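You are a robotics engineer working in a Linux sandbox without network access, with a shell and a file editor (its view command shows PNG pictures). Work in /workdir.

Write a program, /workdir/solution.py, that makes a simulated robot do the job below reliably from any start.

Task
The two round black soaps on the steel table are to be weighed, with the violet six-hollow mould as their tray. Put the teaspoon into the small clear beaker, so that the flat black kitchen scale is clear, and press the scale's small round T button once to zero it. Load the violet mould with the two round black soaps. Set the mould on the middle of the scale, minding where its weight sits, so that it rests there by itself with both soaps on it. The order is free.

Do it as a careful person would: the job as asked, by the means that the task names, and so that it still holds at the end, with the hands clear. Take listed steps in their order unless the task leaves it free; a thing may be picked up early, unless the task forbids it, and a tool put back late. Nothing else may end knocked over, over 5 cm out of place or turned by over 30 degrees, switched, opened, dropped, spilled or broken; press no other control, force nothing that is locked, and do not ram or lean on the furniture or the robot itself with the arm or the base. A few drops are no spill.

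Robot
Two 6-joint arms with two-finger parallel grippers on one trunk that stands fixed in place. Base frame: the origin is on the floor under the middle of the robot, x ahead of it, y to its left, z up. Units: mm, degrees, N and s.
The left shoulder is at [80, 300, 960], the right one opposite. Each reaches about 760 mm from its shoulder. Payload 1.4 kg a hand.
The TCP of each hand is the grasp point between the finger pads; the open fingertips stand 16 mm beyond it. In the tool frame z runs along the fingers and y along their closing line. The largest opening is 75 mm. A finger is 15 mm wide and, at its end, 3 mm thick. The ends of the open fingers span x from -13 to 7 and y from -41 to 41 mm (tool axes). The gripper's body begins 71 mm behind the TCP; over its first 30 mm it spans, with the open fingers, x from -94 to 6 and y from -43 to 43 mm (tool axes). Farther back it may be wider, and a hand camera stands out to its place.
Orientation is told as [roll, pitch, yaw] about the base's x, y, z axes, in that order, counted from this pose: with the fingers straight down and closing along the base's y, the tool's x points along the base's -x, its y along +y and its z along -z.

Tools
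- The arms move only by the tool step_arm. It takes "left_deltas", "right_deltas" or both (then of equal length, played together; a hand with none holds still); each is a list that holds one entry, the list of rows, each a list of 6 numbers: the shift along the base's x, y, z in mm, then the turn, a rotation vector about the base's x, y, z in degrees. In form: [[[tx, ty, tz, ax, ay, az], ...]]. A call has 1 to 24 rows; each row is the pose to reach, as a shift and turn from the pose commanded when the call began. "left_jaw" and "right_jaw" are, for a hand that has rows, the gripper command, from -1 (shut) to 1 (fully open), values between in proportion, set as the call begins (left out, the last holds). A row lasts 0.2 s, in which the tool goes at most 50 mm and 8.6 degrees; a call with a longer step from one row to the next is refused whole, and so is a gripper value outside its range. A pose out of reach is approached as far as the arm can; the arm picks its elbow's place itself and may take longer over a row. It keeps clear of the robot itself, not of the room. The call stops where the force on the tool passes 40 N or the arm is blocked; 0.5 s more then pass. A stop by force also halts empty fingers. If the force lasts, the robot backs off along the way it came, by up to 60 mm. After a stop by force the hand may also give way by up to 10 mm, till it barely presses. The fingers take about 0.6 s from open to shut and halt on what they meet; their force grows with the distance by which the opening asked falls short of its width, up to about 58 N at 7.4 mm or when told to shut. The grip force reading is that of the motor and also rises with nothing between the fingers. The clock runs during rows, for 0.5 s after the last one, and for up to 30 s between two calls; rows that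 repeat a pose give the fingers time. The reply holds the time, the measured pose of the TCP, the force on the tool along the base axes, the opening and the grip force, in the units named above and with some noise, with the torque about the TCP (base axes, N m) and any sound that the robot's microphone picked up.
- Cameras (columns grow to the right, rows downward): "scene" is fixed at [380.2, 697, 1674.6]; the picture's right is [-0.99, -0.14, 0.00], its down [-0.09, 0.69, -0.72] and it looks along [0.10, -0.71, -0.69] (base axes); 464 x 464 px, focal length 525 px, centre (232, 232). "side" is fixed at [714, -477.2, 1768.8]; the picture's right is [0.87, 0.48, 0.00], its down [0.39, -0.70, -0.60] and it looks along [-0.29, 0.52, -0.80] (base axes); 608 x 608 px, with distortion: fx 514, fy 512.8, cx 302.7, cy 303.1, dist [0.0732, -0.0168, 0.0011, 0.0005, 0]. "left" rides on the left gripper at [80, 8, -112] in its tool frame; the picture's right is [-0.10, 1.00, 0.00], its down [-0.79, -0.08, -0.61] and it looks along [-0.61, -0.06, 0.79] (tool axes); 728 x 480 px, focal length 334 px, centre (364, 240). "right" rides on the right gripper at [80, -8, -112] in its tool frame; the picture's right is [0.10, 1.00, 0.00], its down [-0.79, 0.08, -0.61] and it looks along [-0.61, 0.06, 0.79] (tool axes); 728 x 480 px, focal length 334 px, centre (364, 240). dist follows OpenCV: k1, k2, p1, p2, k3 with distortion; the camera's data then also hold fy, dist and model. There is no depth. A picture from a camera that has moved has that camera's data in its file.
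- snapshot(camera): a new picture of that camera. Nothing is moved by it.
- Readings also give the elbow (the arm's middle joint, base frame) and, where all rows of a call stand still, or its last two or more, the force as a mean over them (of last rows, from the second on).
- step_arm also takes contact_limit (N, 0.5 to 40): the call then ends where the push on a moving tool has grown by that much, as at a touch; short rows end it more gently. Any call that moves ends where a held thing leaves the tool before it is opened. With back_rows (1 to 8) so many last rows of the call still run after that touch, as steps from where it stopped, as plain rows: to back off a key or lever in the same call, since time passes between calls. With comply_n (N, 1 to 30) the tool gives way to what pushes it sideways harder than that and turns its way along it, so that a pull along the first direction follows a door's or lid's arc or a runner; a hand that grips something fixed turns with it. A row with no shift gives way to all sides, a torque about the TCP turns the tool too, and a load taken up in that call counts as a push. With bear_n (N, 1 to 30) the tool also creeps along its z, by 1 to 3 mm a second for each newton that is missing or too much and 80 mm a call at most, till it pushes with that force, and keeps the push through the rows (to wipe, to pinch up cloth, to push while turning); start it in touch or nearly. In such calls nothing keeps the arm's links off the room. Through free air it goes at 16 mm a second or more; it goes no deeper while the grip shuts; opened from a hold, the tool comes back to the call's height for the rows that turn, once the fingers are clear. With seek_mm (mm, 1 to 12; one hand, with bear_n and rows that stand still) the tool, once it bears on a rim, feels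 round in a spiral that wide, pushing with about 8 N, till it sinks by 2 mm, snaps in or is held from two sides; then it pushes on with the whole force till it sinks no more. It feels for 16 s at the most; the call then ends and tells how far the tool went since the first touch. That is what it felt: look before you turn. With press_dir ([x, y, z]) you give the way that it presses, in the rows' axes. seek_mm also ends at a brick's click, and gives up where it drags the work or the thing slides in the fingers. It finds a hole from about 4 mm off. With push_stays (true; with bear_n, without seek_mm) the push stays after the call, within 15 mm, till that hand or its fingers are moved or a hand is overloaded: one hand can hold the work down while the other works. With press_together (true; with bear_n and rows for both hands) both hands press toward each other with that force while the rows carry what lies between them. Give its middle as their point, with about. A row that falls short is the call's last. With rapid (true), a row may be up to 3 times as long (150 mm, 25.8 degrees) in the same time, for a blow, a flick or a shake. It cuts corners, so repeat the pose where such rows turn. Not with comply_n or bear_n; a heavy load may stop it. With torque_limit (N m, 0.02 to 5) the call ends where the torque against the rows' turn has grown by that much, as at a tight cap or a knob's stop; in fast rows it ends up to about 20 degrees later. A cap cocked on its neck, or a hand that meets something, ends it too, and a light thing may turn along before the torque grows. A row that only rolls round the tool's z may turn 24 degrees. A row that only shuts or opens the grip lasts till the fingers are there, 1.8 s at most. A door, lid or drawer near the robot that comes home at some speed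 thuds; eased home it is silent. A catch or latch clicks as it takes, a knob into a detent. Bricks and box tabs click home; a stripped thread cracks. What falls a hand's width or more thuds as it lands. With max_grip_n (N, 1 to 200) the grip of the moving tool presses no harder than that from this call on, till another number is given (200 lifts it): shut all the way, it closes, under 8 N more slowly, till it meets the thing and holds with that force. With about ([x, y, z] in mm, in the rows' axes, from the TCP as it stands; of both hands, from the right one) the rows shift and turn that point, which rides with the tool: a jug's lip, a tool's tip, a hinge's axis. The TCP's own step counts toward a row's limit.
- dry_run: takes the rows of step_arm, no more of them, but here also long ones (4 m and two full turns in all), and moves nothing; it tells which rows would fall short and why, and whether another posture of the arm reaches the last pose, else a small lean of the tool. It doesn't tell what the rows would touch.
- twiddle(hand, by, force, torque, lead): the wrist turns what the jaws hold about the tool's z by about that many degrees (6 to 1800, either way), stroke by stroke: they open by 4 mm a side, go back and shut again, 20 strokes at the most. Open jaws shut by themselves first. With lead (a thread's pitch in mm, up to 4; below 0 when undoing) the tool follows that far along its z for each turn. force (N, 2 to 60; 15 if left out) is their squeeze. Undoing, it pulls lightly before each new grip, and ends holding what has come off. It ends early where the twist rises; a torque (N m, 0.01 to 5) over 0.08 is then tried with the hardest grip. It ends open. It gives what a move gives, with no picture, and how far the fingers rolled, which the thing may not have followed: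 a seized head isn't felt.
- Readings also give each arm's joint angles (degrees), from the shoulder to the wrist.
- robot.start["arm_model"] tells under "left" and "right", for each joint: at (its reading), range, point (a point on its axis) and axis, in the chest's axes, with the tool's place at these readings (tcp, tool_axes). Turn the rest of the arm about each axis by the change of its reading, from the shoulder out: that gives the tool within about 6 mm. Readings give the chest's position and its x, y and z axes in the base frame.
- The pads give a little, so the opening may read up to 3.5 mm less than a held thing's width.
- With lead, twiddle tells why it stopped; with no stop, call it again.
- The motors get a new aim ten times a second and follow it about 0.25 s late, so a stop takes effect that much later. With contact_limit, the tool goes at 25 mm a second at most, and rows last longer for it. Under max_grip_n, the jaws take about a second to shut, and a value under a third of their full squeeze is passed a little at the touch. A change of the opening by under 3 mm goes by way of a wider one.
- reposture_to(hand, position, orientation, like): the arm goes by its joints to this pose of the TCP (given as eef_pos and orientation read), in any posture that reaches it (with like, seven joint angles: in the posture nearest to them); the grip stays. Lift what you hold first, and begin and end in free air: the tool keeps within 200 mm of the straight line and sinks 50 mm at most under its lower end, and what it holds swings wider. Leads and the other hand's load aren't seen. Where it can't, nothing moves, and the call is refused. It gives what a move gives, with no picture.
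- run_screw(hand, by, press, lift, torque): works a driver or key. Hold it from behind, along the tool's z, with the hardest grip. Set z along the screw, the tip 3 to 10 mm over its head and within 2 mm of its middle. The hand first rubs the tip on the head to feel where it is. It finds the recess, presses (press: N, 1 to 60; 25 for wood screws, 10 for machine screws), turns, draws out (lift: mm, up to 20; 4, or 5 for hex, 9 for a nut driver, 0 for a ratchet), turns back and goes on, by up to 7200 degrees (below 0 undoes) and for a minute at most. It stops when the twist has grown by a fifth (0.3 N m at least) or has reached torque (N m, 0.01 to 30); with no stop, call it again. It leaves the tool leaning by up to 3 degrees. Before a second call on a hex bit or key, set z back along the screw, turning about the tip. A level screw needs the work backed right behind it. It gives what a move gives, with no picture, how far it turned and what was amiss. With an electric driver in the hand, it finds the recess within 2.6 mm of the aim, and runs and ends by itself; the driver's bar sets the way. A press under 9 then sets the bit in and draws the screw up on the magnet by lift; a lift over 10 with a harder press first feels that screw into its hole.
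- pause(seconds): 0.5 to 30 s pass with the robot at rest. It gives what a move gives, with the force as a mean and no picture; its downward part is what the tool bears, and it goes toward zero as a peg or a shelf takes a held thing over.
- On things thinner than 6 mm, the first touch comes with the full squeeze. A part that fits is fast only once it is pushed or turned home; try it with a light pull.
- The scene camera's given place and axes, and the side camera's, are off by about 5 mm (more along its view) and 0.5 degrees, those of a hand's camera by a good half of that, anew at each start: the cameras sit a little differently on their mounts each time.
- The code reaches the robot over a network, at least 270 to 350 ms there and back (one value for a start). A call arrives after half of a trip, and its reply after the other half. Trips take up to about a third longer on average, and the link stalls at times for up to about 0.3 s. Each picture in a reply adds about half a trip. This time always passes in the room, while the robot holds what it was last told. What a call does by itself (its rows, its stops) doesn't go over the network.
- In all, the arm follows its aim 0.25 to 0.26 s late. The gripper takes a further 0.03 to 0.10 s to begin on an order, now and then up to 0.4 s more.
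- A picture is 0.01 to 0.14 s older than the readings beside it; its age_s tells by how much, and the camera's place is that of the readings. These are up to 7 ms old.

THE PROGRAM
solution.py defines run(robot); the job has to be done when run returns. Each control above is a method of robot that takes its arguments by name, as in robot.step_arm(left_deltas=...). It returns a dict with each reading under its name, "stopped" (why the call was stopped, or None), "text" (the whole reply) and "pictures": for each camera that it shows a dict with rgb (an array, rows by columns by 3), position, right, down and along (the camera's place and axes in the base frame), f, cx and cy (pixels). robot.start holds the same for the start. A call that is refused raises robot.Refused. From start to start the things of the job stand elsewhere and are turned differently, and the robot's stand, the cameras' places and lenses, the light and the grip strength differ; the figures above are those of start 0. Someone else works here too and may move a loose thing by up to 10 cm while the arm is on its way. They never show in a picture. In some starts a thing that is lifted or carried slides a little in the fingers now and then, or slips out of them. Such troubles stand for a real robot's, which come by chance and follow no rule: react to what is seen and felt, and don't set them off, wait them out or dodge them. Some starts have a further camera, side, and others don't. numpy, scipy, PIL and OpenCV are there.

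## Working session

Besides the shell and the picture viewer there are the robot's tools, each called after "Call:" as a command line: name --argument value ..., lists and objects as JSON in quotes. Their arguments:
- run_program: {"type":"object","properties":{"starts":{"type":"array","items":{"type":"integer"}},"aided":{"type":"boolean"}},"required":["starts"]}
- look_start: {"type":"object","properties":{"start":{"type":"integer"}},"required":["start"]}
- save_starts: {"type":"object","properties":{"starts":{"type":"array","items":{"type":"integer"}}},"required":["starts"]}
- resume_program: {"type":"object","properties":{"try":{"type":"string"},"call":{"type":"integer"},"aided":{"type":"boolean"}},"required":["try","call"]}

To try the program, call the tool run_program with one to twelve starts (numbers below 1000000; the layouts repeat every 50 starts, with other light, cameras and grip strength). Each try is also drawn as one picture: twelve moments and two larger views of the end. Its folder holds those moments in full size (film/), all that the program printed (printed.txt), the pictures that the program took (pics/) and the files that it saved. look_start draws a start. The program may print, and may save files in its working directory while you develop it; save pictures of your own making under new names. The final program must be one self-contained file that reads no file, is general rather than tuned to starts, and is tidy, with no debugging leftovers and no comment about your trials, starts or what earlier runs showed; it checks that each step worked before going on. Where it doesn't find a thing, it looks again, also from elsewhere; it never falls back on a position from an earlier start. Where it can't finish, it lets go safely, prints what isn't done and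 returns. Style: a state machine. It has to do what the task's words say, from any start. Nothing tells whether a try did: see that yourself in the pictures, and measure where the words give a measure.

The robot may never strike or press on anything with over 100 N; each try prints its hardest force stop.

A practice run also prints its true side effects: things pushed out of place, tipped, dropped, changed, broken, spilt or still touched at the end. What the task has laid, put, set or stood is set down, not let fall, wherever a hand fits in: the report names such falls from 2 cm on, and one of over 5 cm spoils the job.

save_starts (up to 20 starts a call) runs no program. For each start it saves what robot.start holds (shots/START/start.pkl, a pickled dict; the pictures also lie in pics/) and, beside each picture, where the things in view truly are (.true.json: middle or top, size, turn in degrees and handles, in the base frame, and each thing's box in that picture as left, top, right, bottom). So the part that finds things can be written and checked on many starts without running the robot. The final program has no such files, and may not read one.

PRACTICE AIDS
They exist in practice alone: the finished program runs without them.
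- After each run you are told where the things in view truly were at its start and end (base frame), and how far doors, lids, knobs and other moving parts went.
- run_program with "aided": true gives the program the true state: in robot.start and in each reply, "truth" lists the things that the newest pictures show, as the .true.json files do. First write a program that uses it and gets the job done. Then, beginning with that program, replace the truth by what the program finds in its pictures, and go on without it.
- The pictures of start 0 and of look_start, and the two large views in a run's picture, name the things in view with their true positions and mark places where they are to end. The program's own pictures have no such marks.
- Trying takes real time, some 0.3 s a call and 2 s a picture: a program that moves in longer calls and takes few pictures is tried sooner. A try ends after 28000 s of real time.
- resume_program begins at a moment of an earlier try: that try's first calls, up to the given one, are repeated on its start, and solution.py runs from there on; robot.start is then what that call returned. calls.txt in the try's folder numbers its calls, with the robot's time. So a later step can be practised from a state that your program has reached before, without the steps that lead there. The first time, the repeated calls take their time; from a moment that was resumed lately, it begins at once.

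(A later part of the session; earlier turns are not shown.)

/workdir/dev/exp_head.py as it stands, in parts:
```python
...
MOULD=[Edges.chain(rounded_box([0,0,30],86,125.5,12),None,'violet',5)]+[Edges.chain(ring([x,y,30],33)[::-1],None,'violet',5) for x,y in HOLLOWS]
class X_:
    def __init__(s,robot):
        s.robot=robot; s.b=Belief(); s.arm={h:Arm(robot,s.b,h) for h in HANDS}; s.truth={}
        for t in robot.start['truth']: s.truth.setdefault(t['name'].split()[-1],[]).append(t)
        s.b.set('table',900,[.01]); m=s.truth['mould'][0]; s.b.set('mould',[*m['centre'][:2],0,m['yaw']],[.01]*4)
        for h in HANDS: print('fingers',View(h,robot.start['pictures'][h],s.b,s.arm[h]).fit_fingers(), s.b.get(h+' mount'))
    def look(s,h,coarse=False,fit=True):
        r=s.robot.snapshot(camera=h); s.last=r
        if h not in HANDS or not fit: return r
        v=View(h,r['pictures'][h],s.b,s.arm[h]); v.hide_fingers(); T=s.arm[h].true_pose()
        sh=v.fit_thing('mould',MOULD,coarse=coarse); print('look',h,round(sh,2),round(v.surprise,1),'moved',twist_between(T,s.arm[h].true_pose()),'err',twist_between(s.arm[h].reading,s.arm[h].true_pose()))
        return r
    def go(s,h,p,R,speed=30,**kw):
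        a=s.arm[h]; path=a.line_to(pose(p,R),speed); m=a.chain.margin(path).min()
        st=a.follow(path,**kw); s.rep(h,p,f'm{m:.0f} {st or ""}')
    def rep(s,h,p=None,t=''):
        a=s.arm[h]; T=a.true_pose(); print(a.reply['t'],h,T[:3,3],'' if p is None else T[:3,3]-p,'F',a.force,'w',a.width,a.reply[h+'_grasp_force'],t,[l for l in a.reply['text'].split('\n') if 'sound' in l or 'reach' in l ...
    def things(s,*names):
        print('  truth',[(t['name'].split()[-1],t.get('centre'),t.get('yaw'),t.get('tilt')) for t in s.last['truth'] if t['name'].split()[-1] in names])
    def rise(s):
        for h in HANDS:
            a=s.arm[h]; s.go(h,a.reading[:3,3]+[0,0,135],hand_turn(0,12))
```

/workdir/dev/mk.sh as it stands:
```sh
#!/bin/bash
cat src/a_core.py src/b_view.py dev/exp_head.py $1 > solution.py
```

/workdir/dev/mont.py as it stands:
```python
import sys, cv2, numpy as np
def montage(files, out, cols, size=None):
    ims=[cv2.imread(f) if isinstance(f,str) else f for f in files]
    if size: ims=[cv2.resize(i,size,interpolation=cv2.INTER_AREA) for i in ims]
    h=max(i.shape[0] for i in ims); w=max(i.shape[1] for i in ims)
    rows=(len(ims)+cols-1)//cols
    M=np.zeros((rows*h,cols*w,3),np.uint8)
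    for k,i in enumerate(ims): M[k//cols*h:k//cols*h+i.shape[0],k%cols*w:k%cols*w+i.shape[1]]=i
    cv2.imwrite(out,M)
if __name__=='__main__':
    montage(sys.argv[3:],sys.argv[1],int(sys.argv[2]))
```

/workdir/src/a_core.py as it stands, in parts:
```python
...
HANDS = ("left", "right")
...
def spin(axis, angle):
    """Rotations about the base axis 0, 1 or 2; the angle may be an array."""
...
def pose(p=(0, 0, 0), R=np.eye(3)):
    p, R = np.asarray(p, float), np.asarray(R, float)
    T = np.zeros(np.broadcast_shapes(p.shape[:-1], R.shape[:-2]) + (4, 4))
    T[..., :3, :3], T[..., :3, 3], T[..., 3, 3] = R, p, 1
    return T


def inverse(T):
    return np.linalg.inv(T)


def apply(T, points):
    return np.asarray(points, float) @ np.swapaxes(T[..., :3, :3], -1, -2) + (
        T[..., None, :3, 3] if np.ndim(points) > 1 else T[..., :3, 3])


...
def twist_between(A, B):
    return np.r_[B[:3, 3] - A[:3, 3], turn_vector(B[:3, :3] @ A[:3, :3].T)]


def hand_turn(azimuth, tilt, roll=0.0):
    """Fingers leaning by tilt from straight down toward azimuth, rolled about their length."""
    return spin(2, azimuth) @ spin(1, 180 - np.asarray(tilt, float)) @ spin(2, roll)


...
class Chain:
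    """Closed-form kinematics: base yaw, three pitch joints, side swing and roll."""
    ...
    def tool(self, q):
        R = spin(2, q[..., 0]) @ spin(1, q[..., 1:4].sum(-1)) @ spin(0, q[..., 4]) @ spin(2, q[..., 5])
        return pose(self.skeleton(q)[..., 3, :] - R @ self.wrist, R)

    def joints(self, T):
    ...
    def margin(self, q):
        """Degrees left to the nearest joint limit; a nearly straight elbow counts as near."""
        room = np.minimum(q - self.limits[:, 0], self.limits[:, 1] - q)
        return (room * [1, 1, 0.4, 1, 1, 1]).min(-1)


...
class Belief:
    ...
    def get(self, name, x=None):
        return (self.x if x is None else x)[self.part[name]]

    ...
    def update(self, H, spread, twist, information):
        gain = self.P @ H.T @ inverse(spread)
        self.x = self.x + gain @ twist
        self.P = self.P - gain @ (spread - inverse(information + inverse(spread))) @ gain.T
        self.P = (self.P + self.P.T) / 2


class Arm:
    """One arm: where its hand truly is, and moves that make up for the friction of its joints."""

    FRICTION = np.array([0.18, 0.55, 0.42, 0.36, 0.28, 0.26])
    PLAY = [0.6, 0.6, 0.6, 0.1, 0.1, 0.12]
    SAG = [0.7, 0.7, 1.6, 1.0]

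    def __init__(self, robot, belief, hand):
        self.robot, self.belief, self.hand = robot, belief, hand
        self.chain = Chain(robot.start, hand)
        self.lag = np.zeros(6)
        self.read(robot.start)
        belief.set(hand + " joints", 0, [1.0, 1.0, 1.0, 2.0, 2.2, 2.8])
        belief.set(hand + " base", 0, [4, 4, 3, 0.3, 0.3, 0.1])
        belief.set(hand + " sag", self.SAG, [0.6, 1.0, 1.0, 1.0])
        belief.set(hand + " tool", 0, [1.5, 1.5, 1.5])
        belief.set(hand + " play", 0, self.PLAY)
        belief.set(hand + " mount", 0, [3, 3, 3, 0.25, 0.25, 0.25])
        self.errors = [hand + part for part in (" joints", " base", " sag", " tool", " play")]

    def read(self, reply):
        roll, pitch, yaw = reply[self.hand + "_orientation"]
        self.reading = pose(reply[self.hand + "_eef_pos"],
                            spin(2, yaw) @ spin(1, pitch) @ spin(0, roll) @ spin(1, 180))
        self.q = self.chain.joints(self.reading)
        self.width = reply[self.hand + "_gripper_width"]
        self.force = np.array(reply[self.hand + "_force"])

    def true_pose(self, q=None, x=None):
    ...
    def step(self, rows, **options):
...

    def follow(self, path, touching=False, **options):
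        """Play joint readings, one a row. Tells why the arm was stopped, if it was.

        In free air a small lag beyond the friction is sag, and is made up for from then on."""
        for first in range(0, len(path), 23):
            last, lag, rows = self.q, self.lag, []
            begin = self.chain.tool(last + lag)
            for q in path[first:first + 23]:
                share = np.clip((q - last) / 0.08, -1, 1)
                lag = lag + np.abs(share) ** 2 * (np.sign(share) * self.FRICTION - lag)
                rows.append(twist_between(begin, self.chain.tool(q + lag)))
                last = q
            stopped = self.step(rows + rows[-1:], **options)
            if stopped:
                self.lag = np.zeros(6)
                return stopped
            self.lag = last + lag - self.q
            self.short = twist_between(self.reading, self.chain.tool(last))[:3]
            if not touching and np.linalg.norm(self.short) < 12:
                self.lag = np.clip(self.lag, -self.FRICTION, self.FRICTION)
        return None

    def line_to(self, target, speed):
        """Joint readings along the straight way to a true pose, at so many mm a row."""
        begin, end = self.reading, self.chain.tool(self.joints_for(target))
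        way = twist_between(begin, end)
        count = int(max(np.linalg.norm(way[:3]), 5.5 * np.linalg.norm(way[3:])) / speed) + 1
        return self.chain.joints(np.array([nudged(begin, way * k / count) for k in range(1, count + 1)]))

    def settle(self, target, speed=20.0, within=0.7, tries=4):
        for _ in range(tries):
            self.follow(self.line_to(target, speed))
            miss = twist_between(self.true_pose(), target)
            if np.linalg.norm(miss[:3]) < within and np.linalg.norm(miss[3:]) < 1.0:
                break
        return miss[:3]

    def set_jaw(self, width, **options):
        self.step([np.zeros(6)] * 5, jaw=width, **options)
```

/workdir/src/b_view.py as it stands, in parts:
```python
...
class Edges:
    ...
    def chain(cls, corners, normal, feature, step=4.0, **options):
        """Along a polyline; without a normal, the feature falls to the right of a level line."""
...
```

View /workdir/start0/pics/000_side.png

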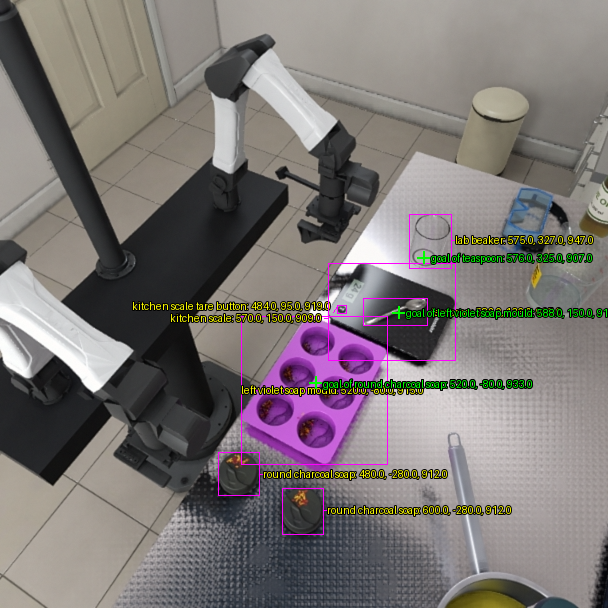

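View /workdir/runs/008_start0/film.png

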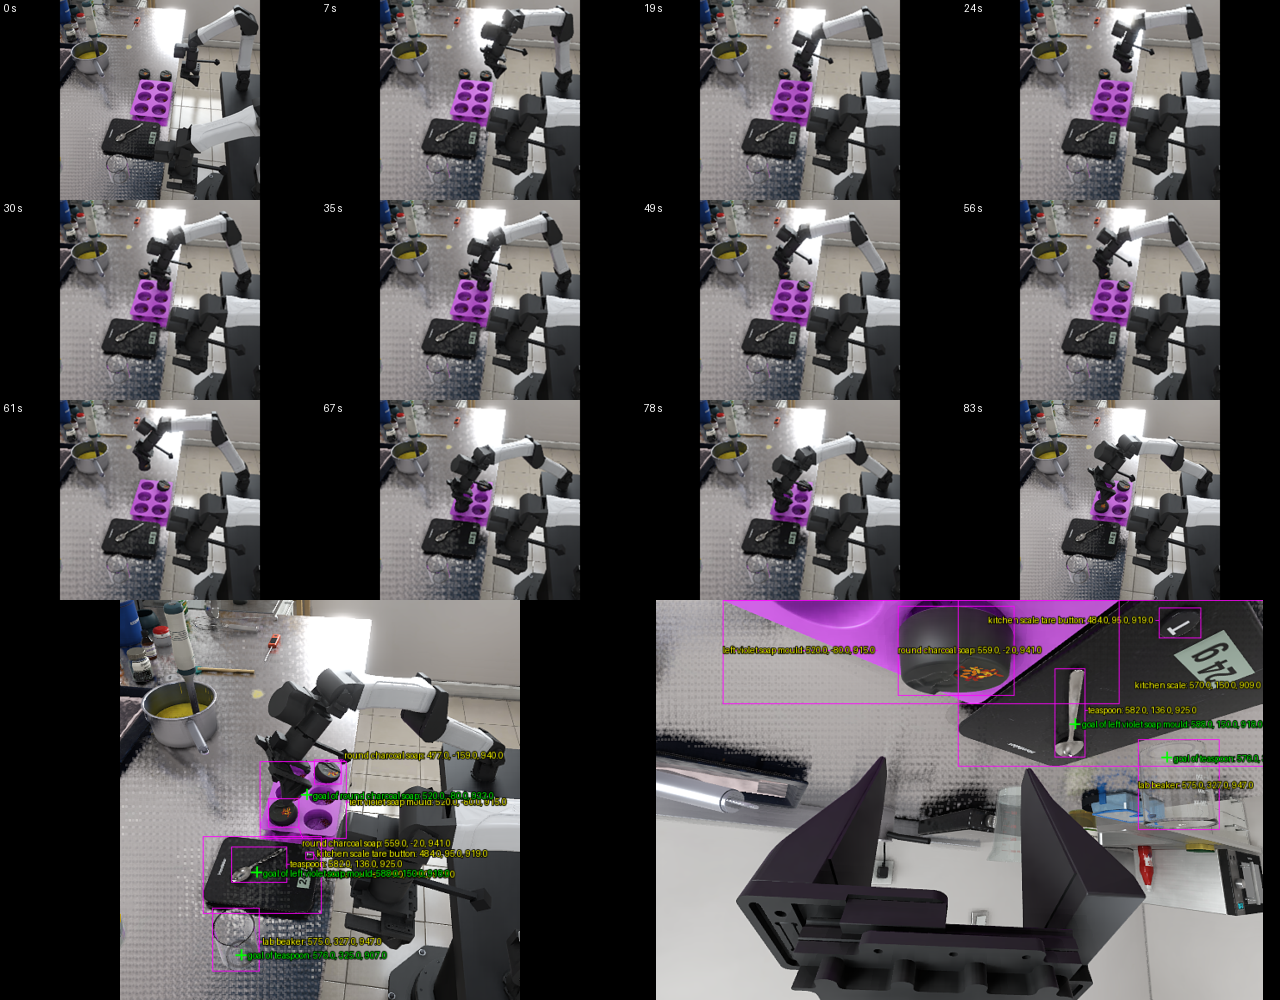

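```bash
cd /workdir; cat > dev/lib.py <<'E'
import sys,pickle,json,glob,os,numpy as np,cv2
np.set_printoptions(precision=1,suppress=True,linewidth=170)
def load_src(*names):
    g={}
    exec(compile(''.join(open('/workdir/src/'+n).read() for n in names),'src','exec'),g); return g
def start(n): return pickle.load(open(f'/workdir/shots/{n}/start.pkl','rb'))
def truth(n):
    d={}
    for f in sorted(glob.glob(f'/workdir/shots/{n}/pics/*.true.json')):
        for t in json.load(open(f))['things']:
            L=d.setdefault(t['name'].split()[-1],[])
            if not any(u.get('centre')==t.get('centre') for u in L): L.append(t)
    return d
ALL=[n for n in range(50) if n!=16]
E
cat > dev/f1.py <<'E'
from lib import *
globals().update(load_src('a_core.py'))
s=start(0); ch={h:Chain(s,h) for h in HANDS}
print(ch['left'].limits,ch['left'].links,ch['left'].base,ch['left'].offset)
grips={'y--':(-40.5,-39.5,0),'y-+':(-40.5,39.5,0),'x0-':(0,-79,90),'x0+':(0,79,-90),'x00+':(0,0,90),'x00-':(0,0,-90),'d-':(0,-39.5,44),'d+':(0,39.5,-44)}
for sx in (520,570,620):
  for sy in (50,100,150):
    print('scale',sx,sy)
    for h in HANDS:
      for g,(gx,gy,az) in grips.items():
        out=[]
        for psi in (-62,0,15,30):
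          best=None
          for tl in range(10,66,5):
            G=pose([gx,gy,27],hand_turn(az,tl))
            Ts=np.array([pose([sx-50,sy-230,900+z])@G for z in(0,40)]+[pose([sx+18,sy,918+z],spin(2,psi))@G for z in (0,22)])
            m=ch[h].margin(ch[h].joints(Ts)).min()
            if m>4: best=tl;break
          out.append(best)
        if any(out): print('   ',h,g,out)
E
cd dev; python f1.py
```

```text
[[-120.   120. ]
 [ -88.   118. ]
 [   4.   161.2]
 [ -74.2  101.8]
 [ -88.    88. ]
 [-118.   118. ]] [264.  252.3  74. ] [ 59.9 300.  960. ] 20.000249998437525
scale 520 50
    left y-+ [50, 50, 50, 50]
    left x0+ [None, 45, 45, 45]
    left x00- [None, 60, 60, 60]
    left d+ [None, 40, 40, 40]
    right y-- [None, 30, 30, 30]
    right y-+ [None, 45, 40, 35]
    right x0- [25, None, None, None]
    right x00+ [40, 60, None, None]
    right d- [45, 35, 40, 50]
    right d+ [None, None, None, 60]
scale 520 100
    left y-- [60, 60, 60, 60]
    left y-+ [35, 35, 35, 35]
    left x0+ [None, None, 40, 40]
    left x00- [None, 50, 50, 50]
    left d+ [None, 35, 35, 35]
    right y-- [None, 40, 35, 35]
    right y-+ [None, 60, 45, 40]
    right x0- [30, 55, None, None]
    right x00+ [45, 65, None, None]
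    right d- [60, 40, 45, 55]
scale 520 150
    left y-- [45, 45, 45, 45]
    left y-+ [25, 25, 25, 25]
    left x0+ [None, None, 30, 30]
    left x00- [None, 50, 45, 45]
    left d+ [None, 30, 30, 30]
    right y-- [None, 50, 45, 45]
    right y-+ [None, None, 60, 50]
    right x0- [40, 60, None, None]
    right x00+ [55, None, None, None]
    right d- [None, 50, 50, 60]
scale 570 50
    left y-+ [55, 55, 55, 55]
    left x0+ [None, None, 60, 60]
    left d+ [None, 50, 50, 50]
    right y-- [None, 40, 40, 40]
    right y-+ [None, 55, 45, 40]
    right x00+ [50, None, None, None]
    right d- [55, 45, 50, 60]
scale 570 100
    left y-- [65, 65, 65, 65]
    left y-+ [45, 45, 45, 45]
    left x0+ [None, None, 55, 55]
    left x00- [None, None, 65, 65]
    left d+ [None, 40, 40, 40]
    right y-- [None, 50, 45, 45]
    right y-+ [None, 65, 55, 50]
    right x00+ [55, None, None, None]
    right d- [None, 50, 55, 65]
scale 570 150
    left y-- [50, 50, 50, 50]
    left y-+ [45, 35, 35, 35]
    left x0+ [None, None, 45, 45]
    left x00- [None, None, 55, 55]
    left d+ [None, 35, 35, 35]
    right y-- [None, 60, 55, 50]
    right y-+ [None, None, 65, 55]
    right x0- [45, None, None, None]
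    right x00+ [65, None, None, None]
    right d- [None, 55, 60, None]
scale 620 50
    left y-+ [65, 65, 65, 65]
    left d+ [None, 60, 60, 60]
    right y-- [None, 50, 50, 50]
    right y-+ [None, 65, 55, 50]
    right d- [None, 55, 65, None]
scale 620 100
    left y-+ [60, 55, 55, 55]
    left d+ [None, 50, 50, 50]
    right y-- [None, 60, 55, 55]
    right y-+ [None, None, 65, 55]
    right d- [None, 60, None, None]
scale 620 150
    left y-- [60, 60, 60, 60]
    left y-+ [60, 45, 45, 45]
    left x0+ [None, None, None, 65]
    left d+ [None, 45, 45, 45]
    right y-- [None, None, 65, 60]
    right y-+ [None, None, None, 65]
```

```bash
cd /workdir; python dev/mont.py dev/m.png 2 runs/005_start0/pics/{003,007,010,014}_left.png
```

```text
(no output)
```

View /workdir/dev/m.png

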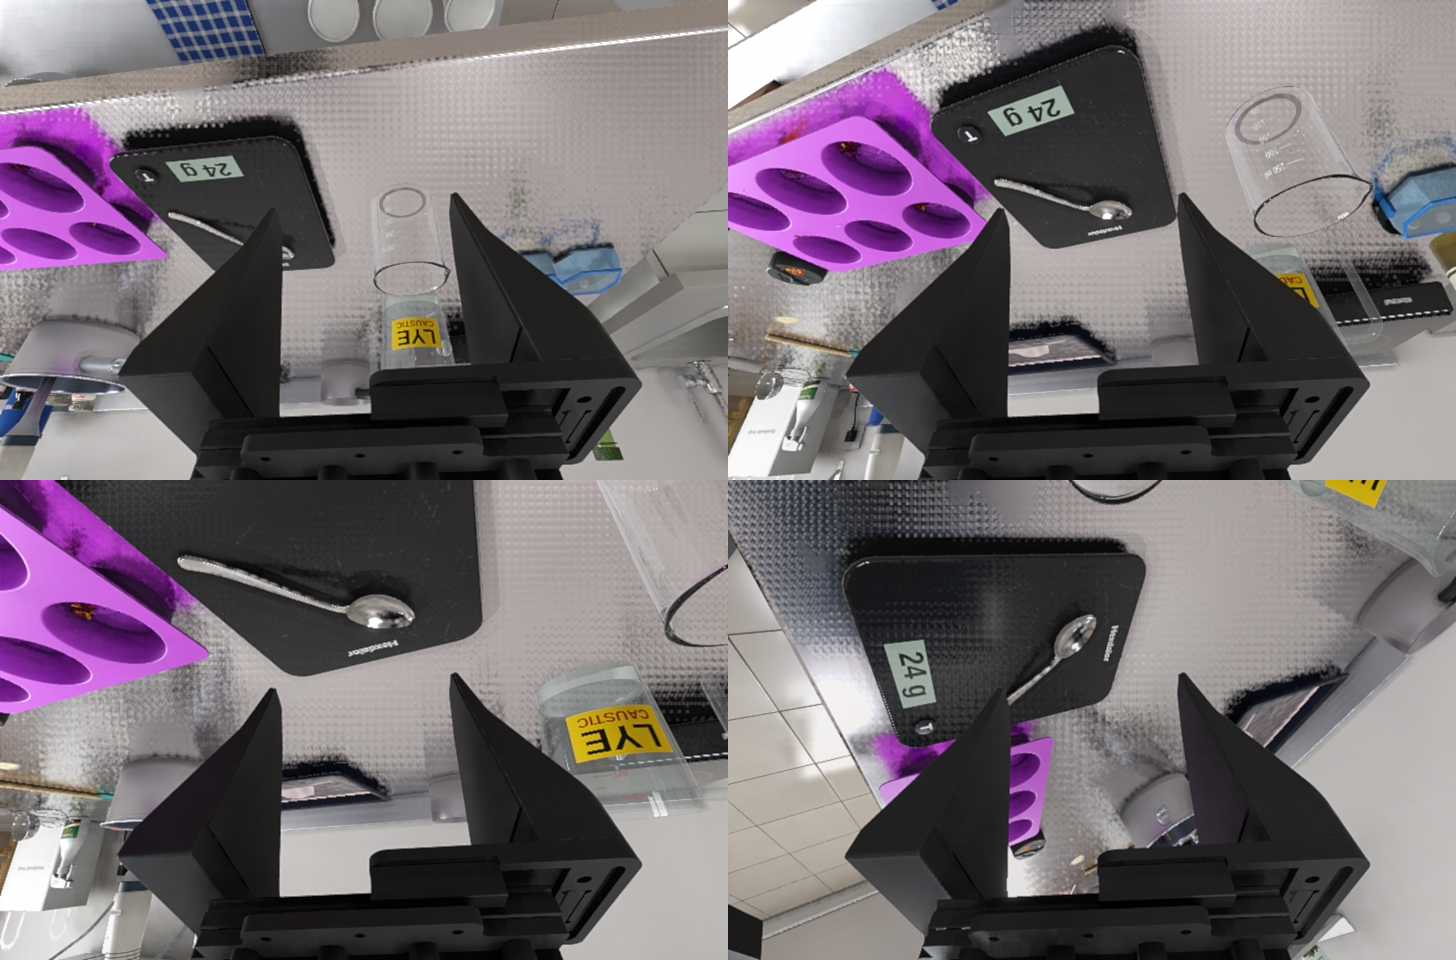

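```bash
cd /workdir; cat > dev/e2.py <<'E'
def fw(az): return spin(2,az)[:,0]
def run(robot):
    s=X_(robot); s.rise(); h='right'; a=s.arm[h]
    m=np.array(s.truth['mould'][0]['centre'])*[1,1,0]; pan=np.array(s.truth['pan'][0]['top'])*[1,1,0]
    s.go(h,[420,-140,1050],hand_turn(20,22)); s.look(h,True)
    for cs,ch,az0,az,tl in ((m+[80,-200,0],m+[12,39.5,0],2,28,38),(m+[-40,-200,0],m+[12,-39.5,0],3,20,28)):
        R=hand_turn(az0,tl); c=cs-6*fw(az0)
        s.go(h,c+[0,0,985],R); s.look(h); print(a.settle(pose(c+[0,0,950],R)))
        s.go(h,c+[0,0,922],R,speed=10)
        a.set_jaw(0,max_grip_n=30); s.rep(h)
        s.go(h,c+[0,0,968],R,speed=15); s.look(h,fit=False); s.things('soap')
        R=hand_turn(az,tl); c=ch-6*fw(az)
        s.go(h,c+[0,0,968],R);  print(a.settle(pose(c+[0,0,962],R)))
        s.go(h,c+[0,0,951],R,touching=True,speed=5)
        a.set_jaw(75); s.rep(h); s.go(h,c+[-10,0,1000],R); s.look(h); s.things('soap','mould')
    tl=50; R=hand_turn(0,tl); g=np.array([-40.5-8,-39.5,0]); c=m+g
    s.go(h,c+[-30,0,1000],R,jaw=56); s.look(h); print(a.settle(pose(c+[-10,0,962],R))); s.look(h)
    s.go(h,c+[0,0,930],R,speed=8); s.look(h); s.things('soap','mould')
    a.set_jaw(0,max_grip_n=200); s.rep(h); s.look(h,fit=False); s.things('soap','mould')
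    s.go(h,c+[0,0,975],R,speed=8); s.look(h,fit=False); s.things('soap','mould')
    print(a.settle(pose(c+[0,0,975],R))); s.look(h,fit=False); s.things('soap','mould')
    psi=25; R=hand_turn(psi,tl); c=pan+spin(2,psi)@g
    s.go(h,c+[0,0,975],R,speed=15); s.look(h,fit=False); s.things('soap','mould'); s.look('side')
    for z in (965,958,952,946): s.go(h,c+[0,0,z],R,speed=5,touching=True); s.look(h,fit=False); s.things('mould')
    a.set_jaw(56); s.rep(h); s.go(h,c+[-10,-5,1000],R); s.look(h,fit=False); s.things('soap','mould')
E
dev/mk.sh dev/e2.py
```

```text
(no output)
```

Call:
run_program --starts '[0]' --aided true

```text
start 0: the program ran to its end; ended at 113 s after 74 calls; force stops 0; side effects: beaker was pushed out of place; kitchen scale was pushed out of place; picture: runs/009_start0/film.png
truly, at the start (base frame, mm): teaspoon middle [582.0, 136.0, 925.0], turned 50.0 degrees; lab beaker middle [575.0, 327.0, 947.0], turned -67.0 degrees; kitchen scale tare button middle [484.0, 95.0, 919.0], slid to -0.0 (shut 0.0, open 2.0); round charcoal soap middle [480.0, -280.0, 912.0], turned -90.0 degrees; left violet soap mould middle [520.0, -80.0, 915.0], turned 0.0 degrees; round charcoal soap middle [600.0, -280.0, 912.0], turned -90.0 degrees; kitchen scale pan top [588.0, 150.0, 918.0], turned -90.0 degrees; kitchen scale middle [570.0, 150.0, 909.0], turned -90.0 degrees
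truly, at the end (base frame, mm): teaspoon middle [607.0, 299.0, 925.0], turned 54.0 degrees; lab beaker middle [575.0, 444.0, 947.0], turned -67.0 degrees; kitchen scale tare button middle [513.0, 259.0, 919.0], slid to -0.0 (shut 0.0, open 2.0); round charcoal soap middle [622.0, 87.0, 942.0], turned -52.0 degrees; left violet soap mould middle [594.0, 118.0, 915.0], turned 22.0 degrees; round charcoal soap middle [591.0, 160.0, 942.0], turned -43.0 degrees; kitchen scale pan top [609.0, 327.0, 918.0], turned -82.0 degrees; kitchen scale middle [591.0, 325.0, 909.0], turned -82.0 degrees; jug of lye solution middle [840.0, 350.0, 972.0], turned 110.0 degrees
truly, parts that move: kitchen scale tare button slides from 0 (shut) to 2 (open) mm: -0 at the start, -0 to -0 on the way, -0 at the end
 w 75.2 0.1 m16  
look right 0.67 2.4 moved [-0.2 -0.7 -0.7 -0.   0.1 -0. ] err [-1.7 -0.9 -0.1 -0.   0.7 -2. ]
  truth [('soap', [534.0, -120.0, 942.0], -73.0, 0), ('mould', [520.0, -80.0, 915.0], 0.0, 0), ('soap', [531.0, -40.0, 942.0], -64.0, 0)]
67.5 right [ 439.  -118.3 1003. ] [-2.5  1.2  3. ] F [ 2.4  0.5 -0.7] w 56.0 0.0 m20  
look right 0.64 3.7 moved [-0.7  0.   1.5  0.1 -0.2 -0. ] err [-1.9 -0.8 -0.7  0.6  0.3 -1.6]
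[ 0.2 -0.5 -0.7]
look right 0.0 0.7 moved [0. 0. 0. 0. 0. 0.] err [-1.7 -0.7 -0.8  0.6  0.3 -1.6]
76.2 right [ 471.  -121.   930.2] [-0.5 -1.5  0.2] F [0.4 0.4 1.6] w 56.0 0.2 m24  
look right 0.0 3.8 moved [0. 0. 0. 0. 0. 0.] err [-1.6 -0.7 -0.8  0.6  0.3 -1.6]
  truth [('soap', [534.0, -120.0, 942.0], -73.0, 0), ('mould', [520.0, -80.0, 915.0], 0.0, 0), ('soap', [531.0, -40.0, 942.0], -64.0, 0)]
78.9 right [ 472.3 -120.7  930.6]  F [-0.9 -0.5  1.8] w 18.5 58.1  
  truth [('soap', [534.0, -120.0, 942.0], -73.0, 0), ('mould', [520.0, -80.0, 915.0], 0.0, 0), ('soap', [530.0, -41.0, 942.0], -64.0, 0)]
81.7 right [ 457.5 -126.2  953.8] [-14.   -6.7 -21.2] F [-0.6 -0.2 -4.7] w 18.5 58.1 m25  
  truth [('soap', [520.0, -126.0, 957.0], -73.0, 6), ('mould', [503.0, -87.0, 930.0], 0.0, 6), ('soap', [516.0, -47.0, 954.0], -63.0, 6)]
[13.2  6.5 18.9]
  truth [('soap', [521.0, -125.0, 956.0], -72.0, 9), ('mould', [502.0, -87.0, 930.0], 1.0, 9), ('soap', [516.0, -46.0, 953.0], -63.0, 9)]
93.2 right [558.8  52.1 953.7] [ -2.  -41.6 -21.3] F [-11.9 -13.6  -5.3] w 18.0 58.0 m7  
  truth [('soap', [618.0, 72.0, 957.0], -52.0, 7), ('mould', [589.0, 100.0, 929.0], 21.0, 7), ('soap', [587.0, 145.0, 952.0], -43.0, 7)]
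97.7 right [559.   59.3 948. ] [ -1.7 -34.4 -17. ] F [-2.7 -5.6 -0.6] w 17.9 57.8 m9  
  truth [('mould', [589.0, 108.0, 925.0], 21.0, 5)]
101.2 right [560.2  62.7 942.3] [ -0.5 -31.  -15.7] F [-6.3 -9.9 -3.3] w 17.9 58.4 m10  
  truth [('mould', [590.0, 112.0, 921.0], 21.0, 4)]
104.4 right [563.1  66.8 937.3] [  2.4 -26.9 -14.7] F [-0.3 -4.   0.6] w 17.9 57.7 m11  
  truth [('mould', [593.0, 117.0, 918.0], 22.0, 2)]
107.4 right [564.   68.4 934.9] [  3.3 -25.3 -11.1] F [-1.  -5.2  0.2] w 17.9 58.1 m11  
  truth [('mould', [594.0, 118.0, 917.0], 22.0, 1)]
110.3 right [558.1  84.1 937.3]  F [-4.7 -4.  -0.9] w 55.9 1.1  
112.0 right [554.6  75.7 988.8] [  3.9 -13.  -11.2] F [ 2.8  2.1 -0.5] w 55.7 0.0 m7  
  truth [('soap', [622.0, 87.0, 942.0], -52.0, 0), ('mould', [594.0, 118.0, 915.0], 22.0, 0), ('soap', [591.0, 160.0, 942.0], -43.0, 0)]
```

```bash
cd /workdir; head -32 runs/009_start0/printed.txt; cat runs/009_start0/calls.txt | tail -40 | cut -c1-150
```

```text
fingers 0.9607843137254902 [-0.1  0.4  4.3  0.   0.1 -0. ]
fingers 0.9509803921568627 [ 0.9  1.9 -2.1 -0.2  0.1  0. ]
2.0 left [ 305.7  297.8 1020.7] [-1.1 -2.   0.5] F [ 0.3  0.5 -2. ] w 75.0 0.0 m14  
4.0 right [ 308.7 -299.2 1020.3] [ 2.  -0.8  0.8] F [ 1.4 -0.3 -1.2] w 75.0 0.0 m15  
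6.5 right [ 418.4 -139.7 1049.3] [-1.6  0.3 -0.7] F [ 0.  -1.1  0.4] w 75.0 0.2 m15  
look right 0.96 0.8 moved [ 0.2  0.2  4.2  0.3 -0.5 -2.1] err [-1.4 -0.5  1.1 -0.   0.3 -2.1]
9.9 right [ 592.8 -278.1  987.5] [-1.2  2.1  2.5] F [-7.4  0.3 -2.2] w 75.0 0.1 m18  
look right 0.95 2.2 moved [-0.3  1.9  1.  -0.   0.1  0.1] err [-3.   1.8  0.5  0.6  0.8 -1.9]
[-0.5  0.   2.3]
17.6 right [ 593.5 -279.5  921.2] [-0.5  0.7 -0.8] F [-0.6  0.   1.9] w 75.0 0.2 m23  
20.0 right [ 593.4 -279.7  918.8]  F [-2.3  0.3  2.7] w 63.6 28.4  
21.9 right [ 590.7 -281.7  956.9] [ -3.3  -1.5 -11.1] F [ 2.5  0.2 -2.9] w 63.6 28.9 m20  
  truth [('soap', [480.0, -280.0, 912.0], -90.0, 0), ('soap', [597.0, -282.0, 949.0], -90.0, 1)]
25.3 right [531.4 -45.2 970.9] [ 4.7 -1.8  2.9] F [-5.5 -3.3 -2.6] w 63.6 28.2 m21  
[ 0.4 -0.3  0.3]
32.1 right [525.7 -43.  951.9] [-1.   0.3  0.9] F [1.1 1.8 1. ] w 63.6 28.5 m22  
34.2 right [526.5 -42.6 952.2]  F [2.2 1.5 0.5] w 74.9 0.1  
35.7 right [ 516.5  -41.  1008.5] [-0.2  2.3  8.5] F [-0.2 -1.7 -3.3] w 74.9 0.0 m19  
look right 0.77 4.8 moved [ 1.4 -0.8 -1.6 -0.1 -0.1  0.1] err [-1.3 -1.4 -1.5  0.   0.9 -1.8]
  truth [('soap', [480.0, -280.0, 912.0], -90.0, 0), ('mould', [520.0, -80.0, 915.0], 0.0, 0), ('soap', [531.0, -40.0, 942.0], -64.0, 0)]
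39.2 right [ 472.9 -276.2  994.4] [-1.1  4.1  9.4] F [5.3 1.4 1.3] w 74.9 0.0 m21  
look right 0.73 1.0 moved [ 0.2  0.3  0.4  0.  -0.1  0.1] err [-2.4  1.8  0.9  0.3  0.4 -1.9]
[-0.6  0.4 -0.8]
47.1 right [ 473.4 -281.3  922. ] [-0.6 -1.  -0. ] F [0.3 0.7 1.1] w 74.9 0.0 m30  
49.6 right [ 473.2 -280.5  920.5]  F [-3.2  0.3  1.5] w 63.2 28.3  
51.5 right [ 472.6 -281.   964.7] [-1.4 -0.7 -3.3] F [-0.7  0.2 -3.8] w 63.2 28.4 m30  
  truth [('soap', [479.0, -282.0, 956.0], -91.0, 1), ('soap', [531.0, -40.0, 942.0], -64.0, 0)]
54.2 right [ 523.6 -122.3  966.7] [-2.8 -0.8 -1.3] F [-5.1 -3.2 -2.4] w 63.2 28.2 m18  
[0.6 0.6 2.1]
61.0 right [ 527.9 -120.6  953.1] [1.6 1.  2.1] F [5.6 1.9 0.8] w 63.2 28.7 m19  
63.1 right [ 527.9 -120.7  953.2]  F [ 5.   1.1 -1.1] w 75.2 0.0  
64.6 right [ 522.  -120.3 1010. ] [ 5.7  1.3 10. ] F [-1.8 -0.8 -2.3] w 75.2 0.1 m16  
35 55.5 s step_arm
36 56.9 s step_arm
37 58.2 s step_arm
38 59.5 s step_arm
39 61.0 s step_arm
40 63.1 s step_arm
41 64.6 s step_arm
42 65.0 s snapshot
43 67.5 s step_arm
44 67.8 s snapshot
45 69.7 s step_arm
46 71.0 s step_arm
47 72.3 s step_arm
48 73.5 s step_arm
49 73.9 s snapshot
50 76.2 s step_arm
51 76.6 s snapshot
52 78.9 s step_arm
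53 79.2 s snapshot
54 81.7 s step_arm
55 82.1 s snapshot
56 83.7 s step_arm
57 85.2 s step_arm
58 86.7 s step_arm
59 88.2 s step_arm
60 88.5 s snapshot
61 93.2 s step_arm
62 93.7 s snapshot
63 94.2 s snapshot
64 97.7 s step_arm
65 98.1 s snapshot
66 101.2 s step_arm
67 101.5 s snapshot
68 104.4 s step_arm
69 104.8 s snapshot
70 107.4 s step_arm
71 107.9 s snapshot
72 110.3 s step_arm
73 112.0 s step_arm
74 112.4 s snapshot
```

View /workdir/runs/009_start0/film.png

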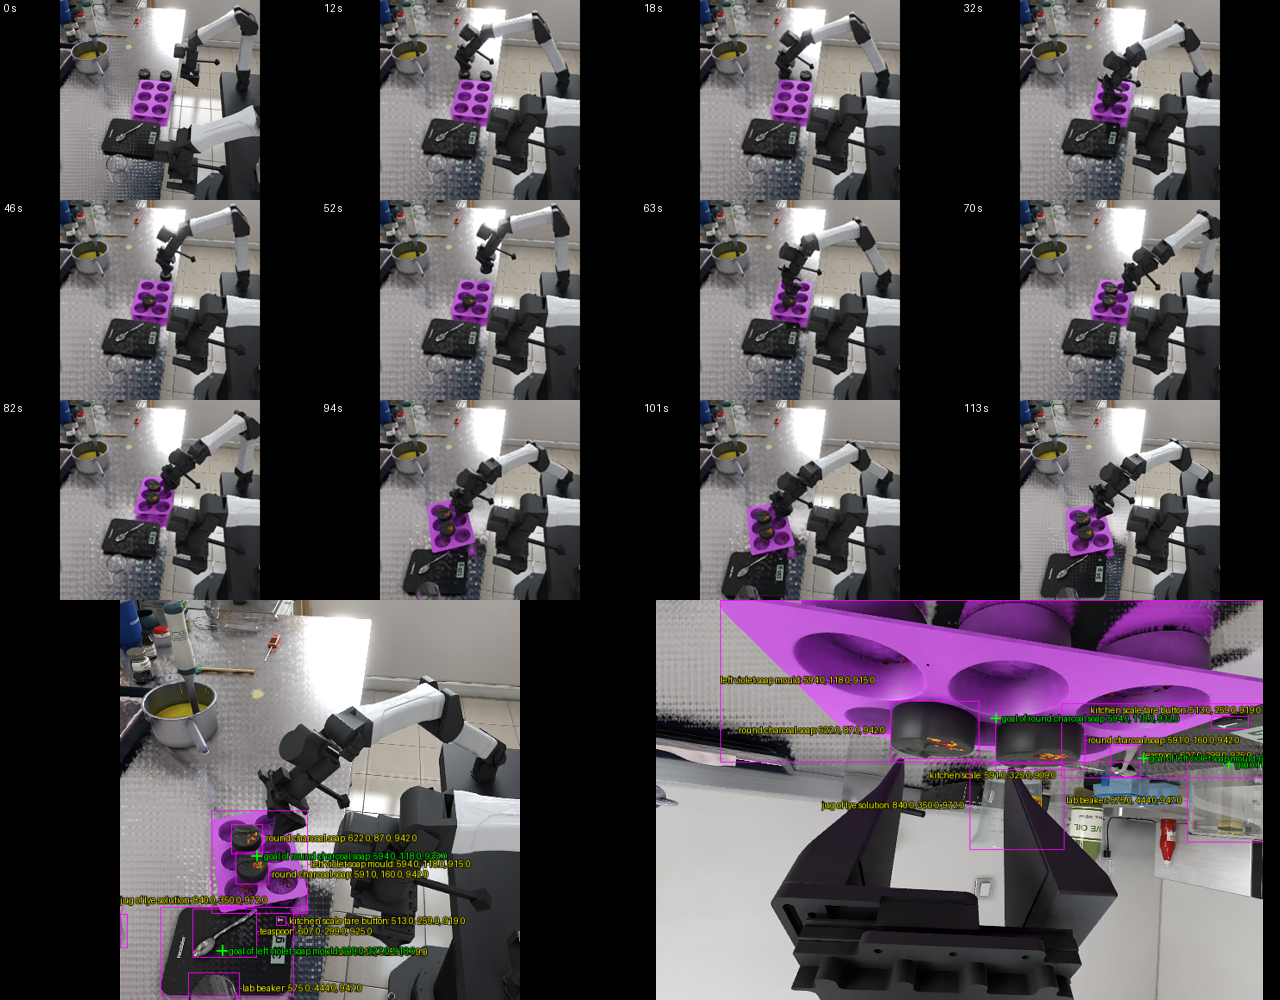

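```bash
cd /workdir; python - <<'E'
import re
s=open('src/a_core.py').read()
old=s[s.index("    def follow(self"):s.index("    def line_to")]
new='''    def droop(self, q):
        """How far the load in the hand bends each joint."""
        weight, centre = self.load
        steps = np.vstack([np.zeros(6), np.eye(6) * 0.01])
        heights = apply(self.chain.tool(q + steps), centre)[:, 2]
        return weight * np.degrees(np.degrees((heights[1:] - heights[0]) / 10)) / self.STIFFNESS

    def follow(self, path, touching=False, **options):
        """Play joint readings, one a row. Tells why the arm was stopped, if it was.

        Each joint is sent ahead by its friction and its droop. In free air, what
        still remains is added to the trim and so made up for from then on."""
        for first in range(0, len(path), 23):
            last, lag, rows = self.q, self.lag, []
            begin = self.chain.tool(self.aim)
            for q in path[first:first + 23]:
                share = np.clip((q - last) / 0.08, -1, 1)
                lag = lag + np.abs(share) ** 2 * (np.sign(share) * self.FRICTION - lag)
                self.aim = q + lag + self.droop(q) + self.trim
                rows.append(twist_between(begin, self.chain.tool(self.aim)))
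                last = q
            stopped = self.step(rows + rows[-1:], **options)
            if stopped:
                self.aim, self.lag = self.q + self.droop(self.q) + self.trim, np.zeros(6)
                return stopped
            self.short = twist_between(self.reading, self.chain.tool(last))[:3]
            lag = last + lag - self.q
            self.lag = np.clip(lag, -self.FRICTION, self.FRICTION)
            if not touching:
                self.trim = np.clip(self.trim + lag - self.lag, -self.MOST_TRIM, self.MOST_TRIM)
        return None

'''
s=s.replace(old,new)
s=s.replace('''    PLAY = [''','''    STIFFNESS = np.array([80.0, 80, 80, 10, 10, 10])
    MOST_TRIM = np.array([2.0, 2, 2, 4, 4, 4])
    PLAY = [''')
s=s.replace('''        self.lag = np.zeros(6)
        self.read(robot.start)
''','''        self.read(robot.start)
        self.aim, self.lag, self.trim = self.q, np.zeros(6), np.zeros(6)
        self.load = (0.0, np.zeros(3))
''')
open('src/a_core.py','w').write(s)
s=open('dev/exp_head.py').read()
s=s.replace("        st=a.follow(path,**kw); s.rep(","        st=a.follow(path,**kw); s.rep(")
s=s.replace("    def things(s","""    def dump(s,h,tag=''):
        a=s.arm[h]; steps=np.vstack([np.zeros(6),np.eye(6)*0.01]); T=a.chain.tool(a.q+steps); J=np.array([twist_between(T[0],t) for t in T[1:]])/0.01
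        tau=np.degrees(J[:,:3]/1000)@a.force+J[:,3:]@np.array(a.reply[h+'_ft_torque'])
        LOG.append((tag,a.aim.copy(),a.q.copy(),tau,a.droop(a.q),a.trim.copy())); pickle.dump(LOG,open('log.pkl','wb'))
        f=lambda v: np.array2string(v,precision=2); print('   ',tag,'aim-q',f(a.aim-a.q),'tau',f(tau),'droop',f(a.droop(a.q)),'trim',f(a.trim),'tilt',round(np.degrees(np.arccos(-a.true_pose()[2,2])),1))
    def things(s""")
s=s.replace("class X_:","LOG=[]\nclass X_:")
open('dev/exp_head.py','w').write(s)
E
cat > dev/e3.py <<'E'
def fw(az): return spin(2,az)[:,0]
def run(robot):
    s=X_(robot); s.rise(); h='right'; a=s.arm[h]
    m=np.array(s.truth['mould'][0]['centre'])*[1,1,0]; pan=np.array(s.truth['pan'][0]['top'])*[1,1,0]
    s.go(h,[420,-140,1050],hand_turn(20,22)); s.look(h,True); s.dump(h)
    for cs,ch,az0,az,tl in ((m+[80,-200,0],m+[12,39.5,0],2,28,38),(m+[-40,-200,0],m+[12,-39.5,0],3,20,28)):
        R=hand_turn(az0,tl); c=cs-6*fw(az0)
        s.go(h,c+[0,0,985],R); s.dump(h); s.look(h); print(a.settle(pose(c+[0,0,950],R),within=1.5))
        s.go(h,c+[0,0,922],R,speed=10); s.dump(h)
        a.set_jaw(0,max_grip_n=30); s.rep(h); a.load=(0.9,np.zeros(3))
        s.go(h,c+[0,0,968],R,speed=15); s.dump(h,'soap')
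        R=hand_turn(az,tl); c=ch-6*fw(az)
        s.go(h,c+[0,0,968],R); s.dump(h,'soap');  print(a.settle(pose(c+[0,0,962],R),within=1.5)); s.dump(h,'soap')
        a.load=(0,np.zeros(3)); s.go(h,c+[0,0,951],R,touching=True,speed=5)
        a.set_jaw(75); s.rep(h); s.go(h,c+[-10,0,1000],R); s.dump(h)
    tl=50; R=hand_turn(0,tl); g=np.array([-40.5-6,-39.5,0]); c=m+g
    s.go(h,c+[-30,0,1000],R,jaw=56); s.look(h); print(a.settle(pose(c+[-10,0,962],R),within=1.5)); s.dump(h)
    s.go(h,c+[0,0,925],R,speed=8); s.dump(h)
    a.set_jaw(0,max_grip_n=200); s.rep(h); s.look(h,fit=False); s.things('soap','mould')
    a.load=(3.0,apply(inverse(a.true_pose()),m+[7,0,930]))
    for z in (990,990,990,1010,1010,980,980):
        s.go(h,c+[0,0,z],R,speed=8); s.dump(h,'mould'); s.look(h,fit=False); s.things('soap','mould')
    psi=25; R=hand_turn(psi,tl); c=pan+spin(2,psi)@g
    s.go(h,c+[0,0,990],R,speed=15); s.dump(h,'mould'); s.look(h,fit=False); s.things('soap','mould'); s.look('side')
    for z in (990,975,965): s.go(h,c+[0,0,z],R,speed=5); s.dump(h,'mould'); s.look(h,fit=False); s.things('mould')
    s.go(h,c+[0,0,945],R,speed=5,touching=True); s.look(h,fit=False); s.things('mould')
    a.load=(0,np.zeros(3)); s.go(h,c+[0,0,945],R,speed=5,touching=True); s.look(h,fit=False); s.things('mould')
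    a.set_jaw(56); s.rep(h); s.go(h,c+[-10,-5,1000],R); s.look(h,fit=False); s.things('soap','mould')
    s.go('left',[400,200,1050],hand_turn(-30,20)); s.look('left',fit=False)
E
dev/mk.sh dev/e3.py
```

```text
(no output)
```

Call:
run_program --starts '[0]' --aided true

```text
start 0: the program ran to its end; ended at 105 s after 70 calls; force stops 0; side effects: none; picture: runs/010_start0/film.png
truly, at the start (base frame, mm): teaspoon middle [582.0, 136.0, 925.0], turned 50.0 degrees; lab beaker middle [575.0, 327.0, 947.0], turned -67.0 degrees; kitchen scale tare button middle [484.0, 95.0, 919.0], slid to -0.0 (shut 0.0, open 2.0); round charcoal soap middle [480.0, -280.0, 912.0], turned -90.0 degrees; left violet soap mould middle [520.0, -80.0, 915.0], turned 0.0 degrees; round charcoal soap middle [600.0, -280.0, 912.0], turned -90.0 degrees; kitchen scale pan top [588.0, 150.0, 918.0], turned -90.0 degrees; kitchen scale middle [570.0, 150.0, 909.0], turned -90.0 degrees
truly, at the end (base frame, mm): teaspoon middle [582.0, 136.0, 925.0], turned 50.0 degrees; lab beaker middle [575.0, 327.0, 947.0], turned -67.0 degrees; kitchen scale tare button middle [484.0, 95.0, 919.0], slid to -0.0 (shut 0.0, open 2.0); round charcoal soap middle [603.0, 114.0, 974.0], turned -46.0 degrees; left violet soap mould middle [582.0, 148.0, 945.0], turned 26.0 degrees; round charcoal soap middle [566.0, 184.0, 972.0], turned -37.0 degrees; kitchen scale pan top [588.0, 150.0, 918.0], turned -90.0 degrees; kitchen scale middle [570.0, 150.0, 909.0], turned -90.0 degrees; jug of lye solution middle [840.0, 350.0, 972.0], turned 110.0 degrees
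truly, parts that move: kitchen scale tare button slides from 0 (shut) to 2 (open) mm: -0 at the start, -0 to -0 on the way, -0 at the end
, [522.0, -40.0, 995.0], -62.0, 1)]
80.6 right [ 473.3 -119.4  979.9] [-0.2  0.1 -0.1] F [-0.3  1.1 -0.5] w 19.0 57.5 m28  
    mould aim-q [-0.18 -0.43 -0.26 -3.95  0.16  0.77] tau [ 0.47  0.48  0.38  0.27 -0.12 -0.08] droop [ 0.   -1.06 -0.97 -3.52  0.44  0.52] trim [-0.    0.08  0.37 -0.13 -0.01 -0.01] tilt 50.0
  truth [('soap', [527.0, -118.0, 994.0], -71.0, 0), ('mould', [516.0, -78.0, 967.0], 1.0, 0), ('soap', [522.0, -39.0, 993.0], -62.0, 0)]
85.5 right [564.8  94.8 992. ] [2.3 0.2 2. ] F [2.7 1.9 0.1] w 19.0 58.2 m3  
    mould aim-q [ 0.32 -1.27  0.01 -3.47 -0.16  0.4 ] tau [-0.1   0.19 -0.22 -0.48  0.03 -0.06] droop [ 0.   -1.46 -0.97 -3.7  -0.01  0.53] trim [ 0.14  0.08  0.56 -0.13 -0.01 -0.01] tilt 50.5
  truth [('soap', [615.0, 116.0, 1003.0], -47.0, 1), ('mould', [588.0, 147.0, 976.0], 26.0, 1), ('soap', [578.0, 186.0, 1003.0], -37.0, 1)]
87.9 right [561.4  93.3 981.1] [-1.1 -1.2 -8.9] F [ 4.7  4.2 -2.4] w 19.0 58.0 m2  
    mould aim-q [ 0.32 -1.97 -1.36 -3.3   0.12  0.53] tau [ 0.29  1.84  0.46 -0.62 -0.17 -0.04] droop [ 0.   -1.46 -0.96 -3.6  -0.    0.51] trim [ 0.14  0.04  0.03  0.01 -0.01 -0.01] tilt 48.9
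  truth [('mould', [584.0, 146.0, 963.0], 26.0, 2)]
89.9 right [562.3  95.9 968.5] [-0.2  1.4 -6.5] F [ 8.3  5.9 -1.3] w 19.1 58.3 m5  
    mould aim-q [ 0.2  -2.67 -0.4  -3.96 -0.3   0.3 ] tau [-0.31  1.14 -0.6  -1.47 -0.04 -0.03] droop [ 0.   -1.46 -0.98 -3.64 -0.01  0.52] trim [ 0.14 -0.66  0.17  0.01 -0.01 -0.01] tilt 49.5
  truth [('mould', [585.0, 148.0, 951.0], 26.0, 1)]
91.8 right [562.2  94.8 966.8] [-0.4  0.2  1.8] F [13.2 11.7  0.8] w 19.1 58.4 m8  
    mould aim-q [-0.02 -1.74 -2.05 -2.76 -0.07  0.57] tau [ 0.66 -0.04 -2.57 -3.08 -0.29  0.05] droop [ 0.   -1.46 -1.   -3.7  -0.02  0.53] trim [ 0.14 -0.66 -0.64  0.55 -0.01 -0.01] tilt 50.5
  truth [('mould', [584.0, 148.0, 950.0], 26.0, 0)]
94.5 right [564.8  96.2 960.5] [ 2.3  1.6 15.5] F [-4.  -3.6 -4.7] w 19.1 58.1 m9  
  truth [('mould', [588.0, 150.0, 947.0], 26.0, 2)]
96.9 right [561.7  94.1 960. ] [-0.8 -0.5 15. ] F [-5.5 -4.4 -1.3] w 19.1 58.0 m11  
  truth [('mould', [585.0, 148.0, 947.0], 26.0, 1)]
100.3 right [561.9  93.9 960.3]  F [ 0.9 -0.2  0.4] w 55.9 0.1  
101.8 right [ 551.7   91.1 1005.3] [-0.8  1.5  5.3] F [4.  2.3 1.5] w 55.9 0.1 m6  
  truth [('soap', [603.0, 114.0, 974.0], -46.0, 9), ('mould', [582.0, 148.0, 945.0], 26.0, 9), ('soap', [566.0, 184.0, 972.0], -37.0, 9)]
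104.8 left [ 401.4  202.7 1049.3] [ 1.4  2.7 -0.7] F [-2.8  0.9 -3.3] w 75.0 0.0 m15
```

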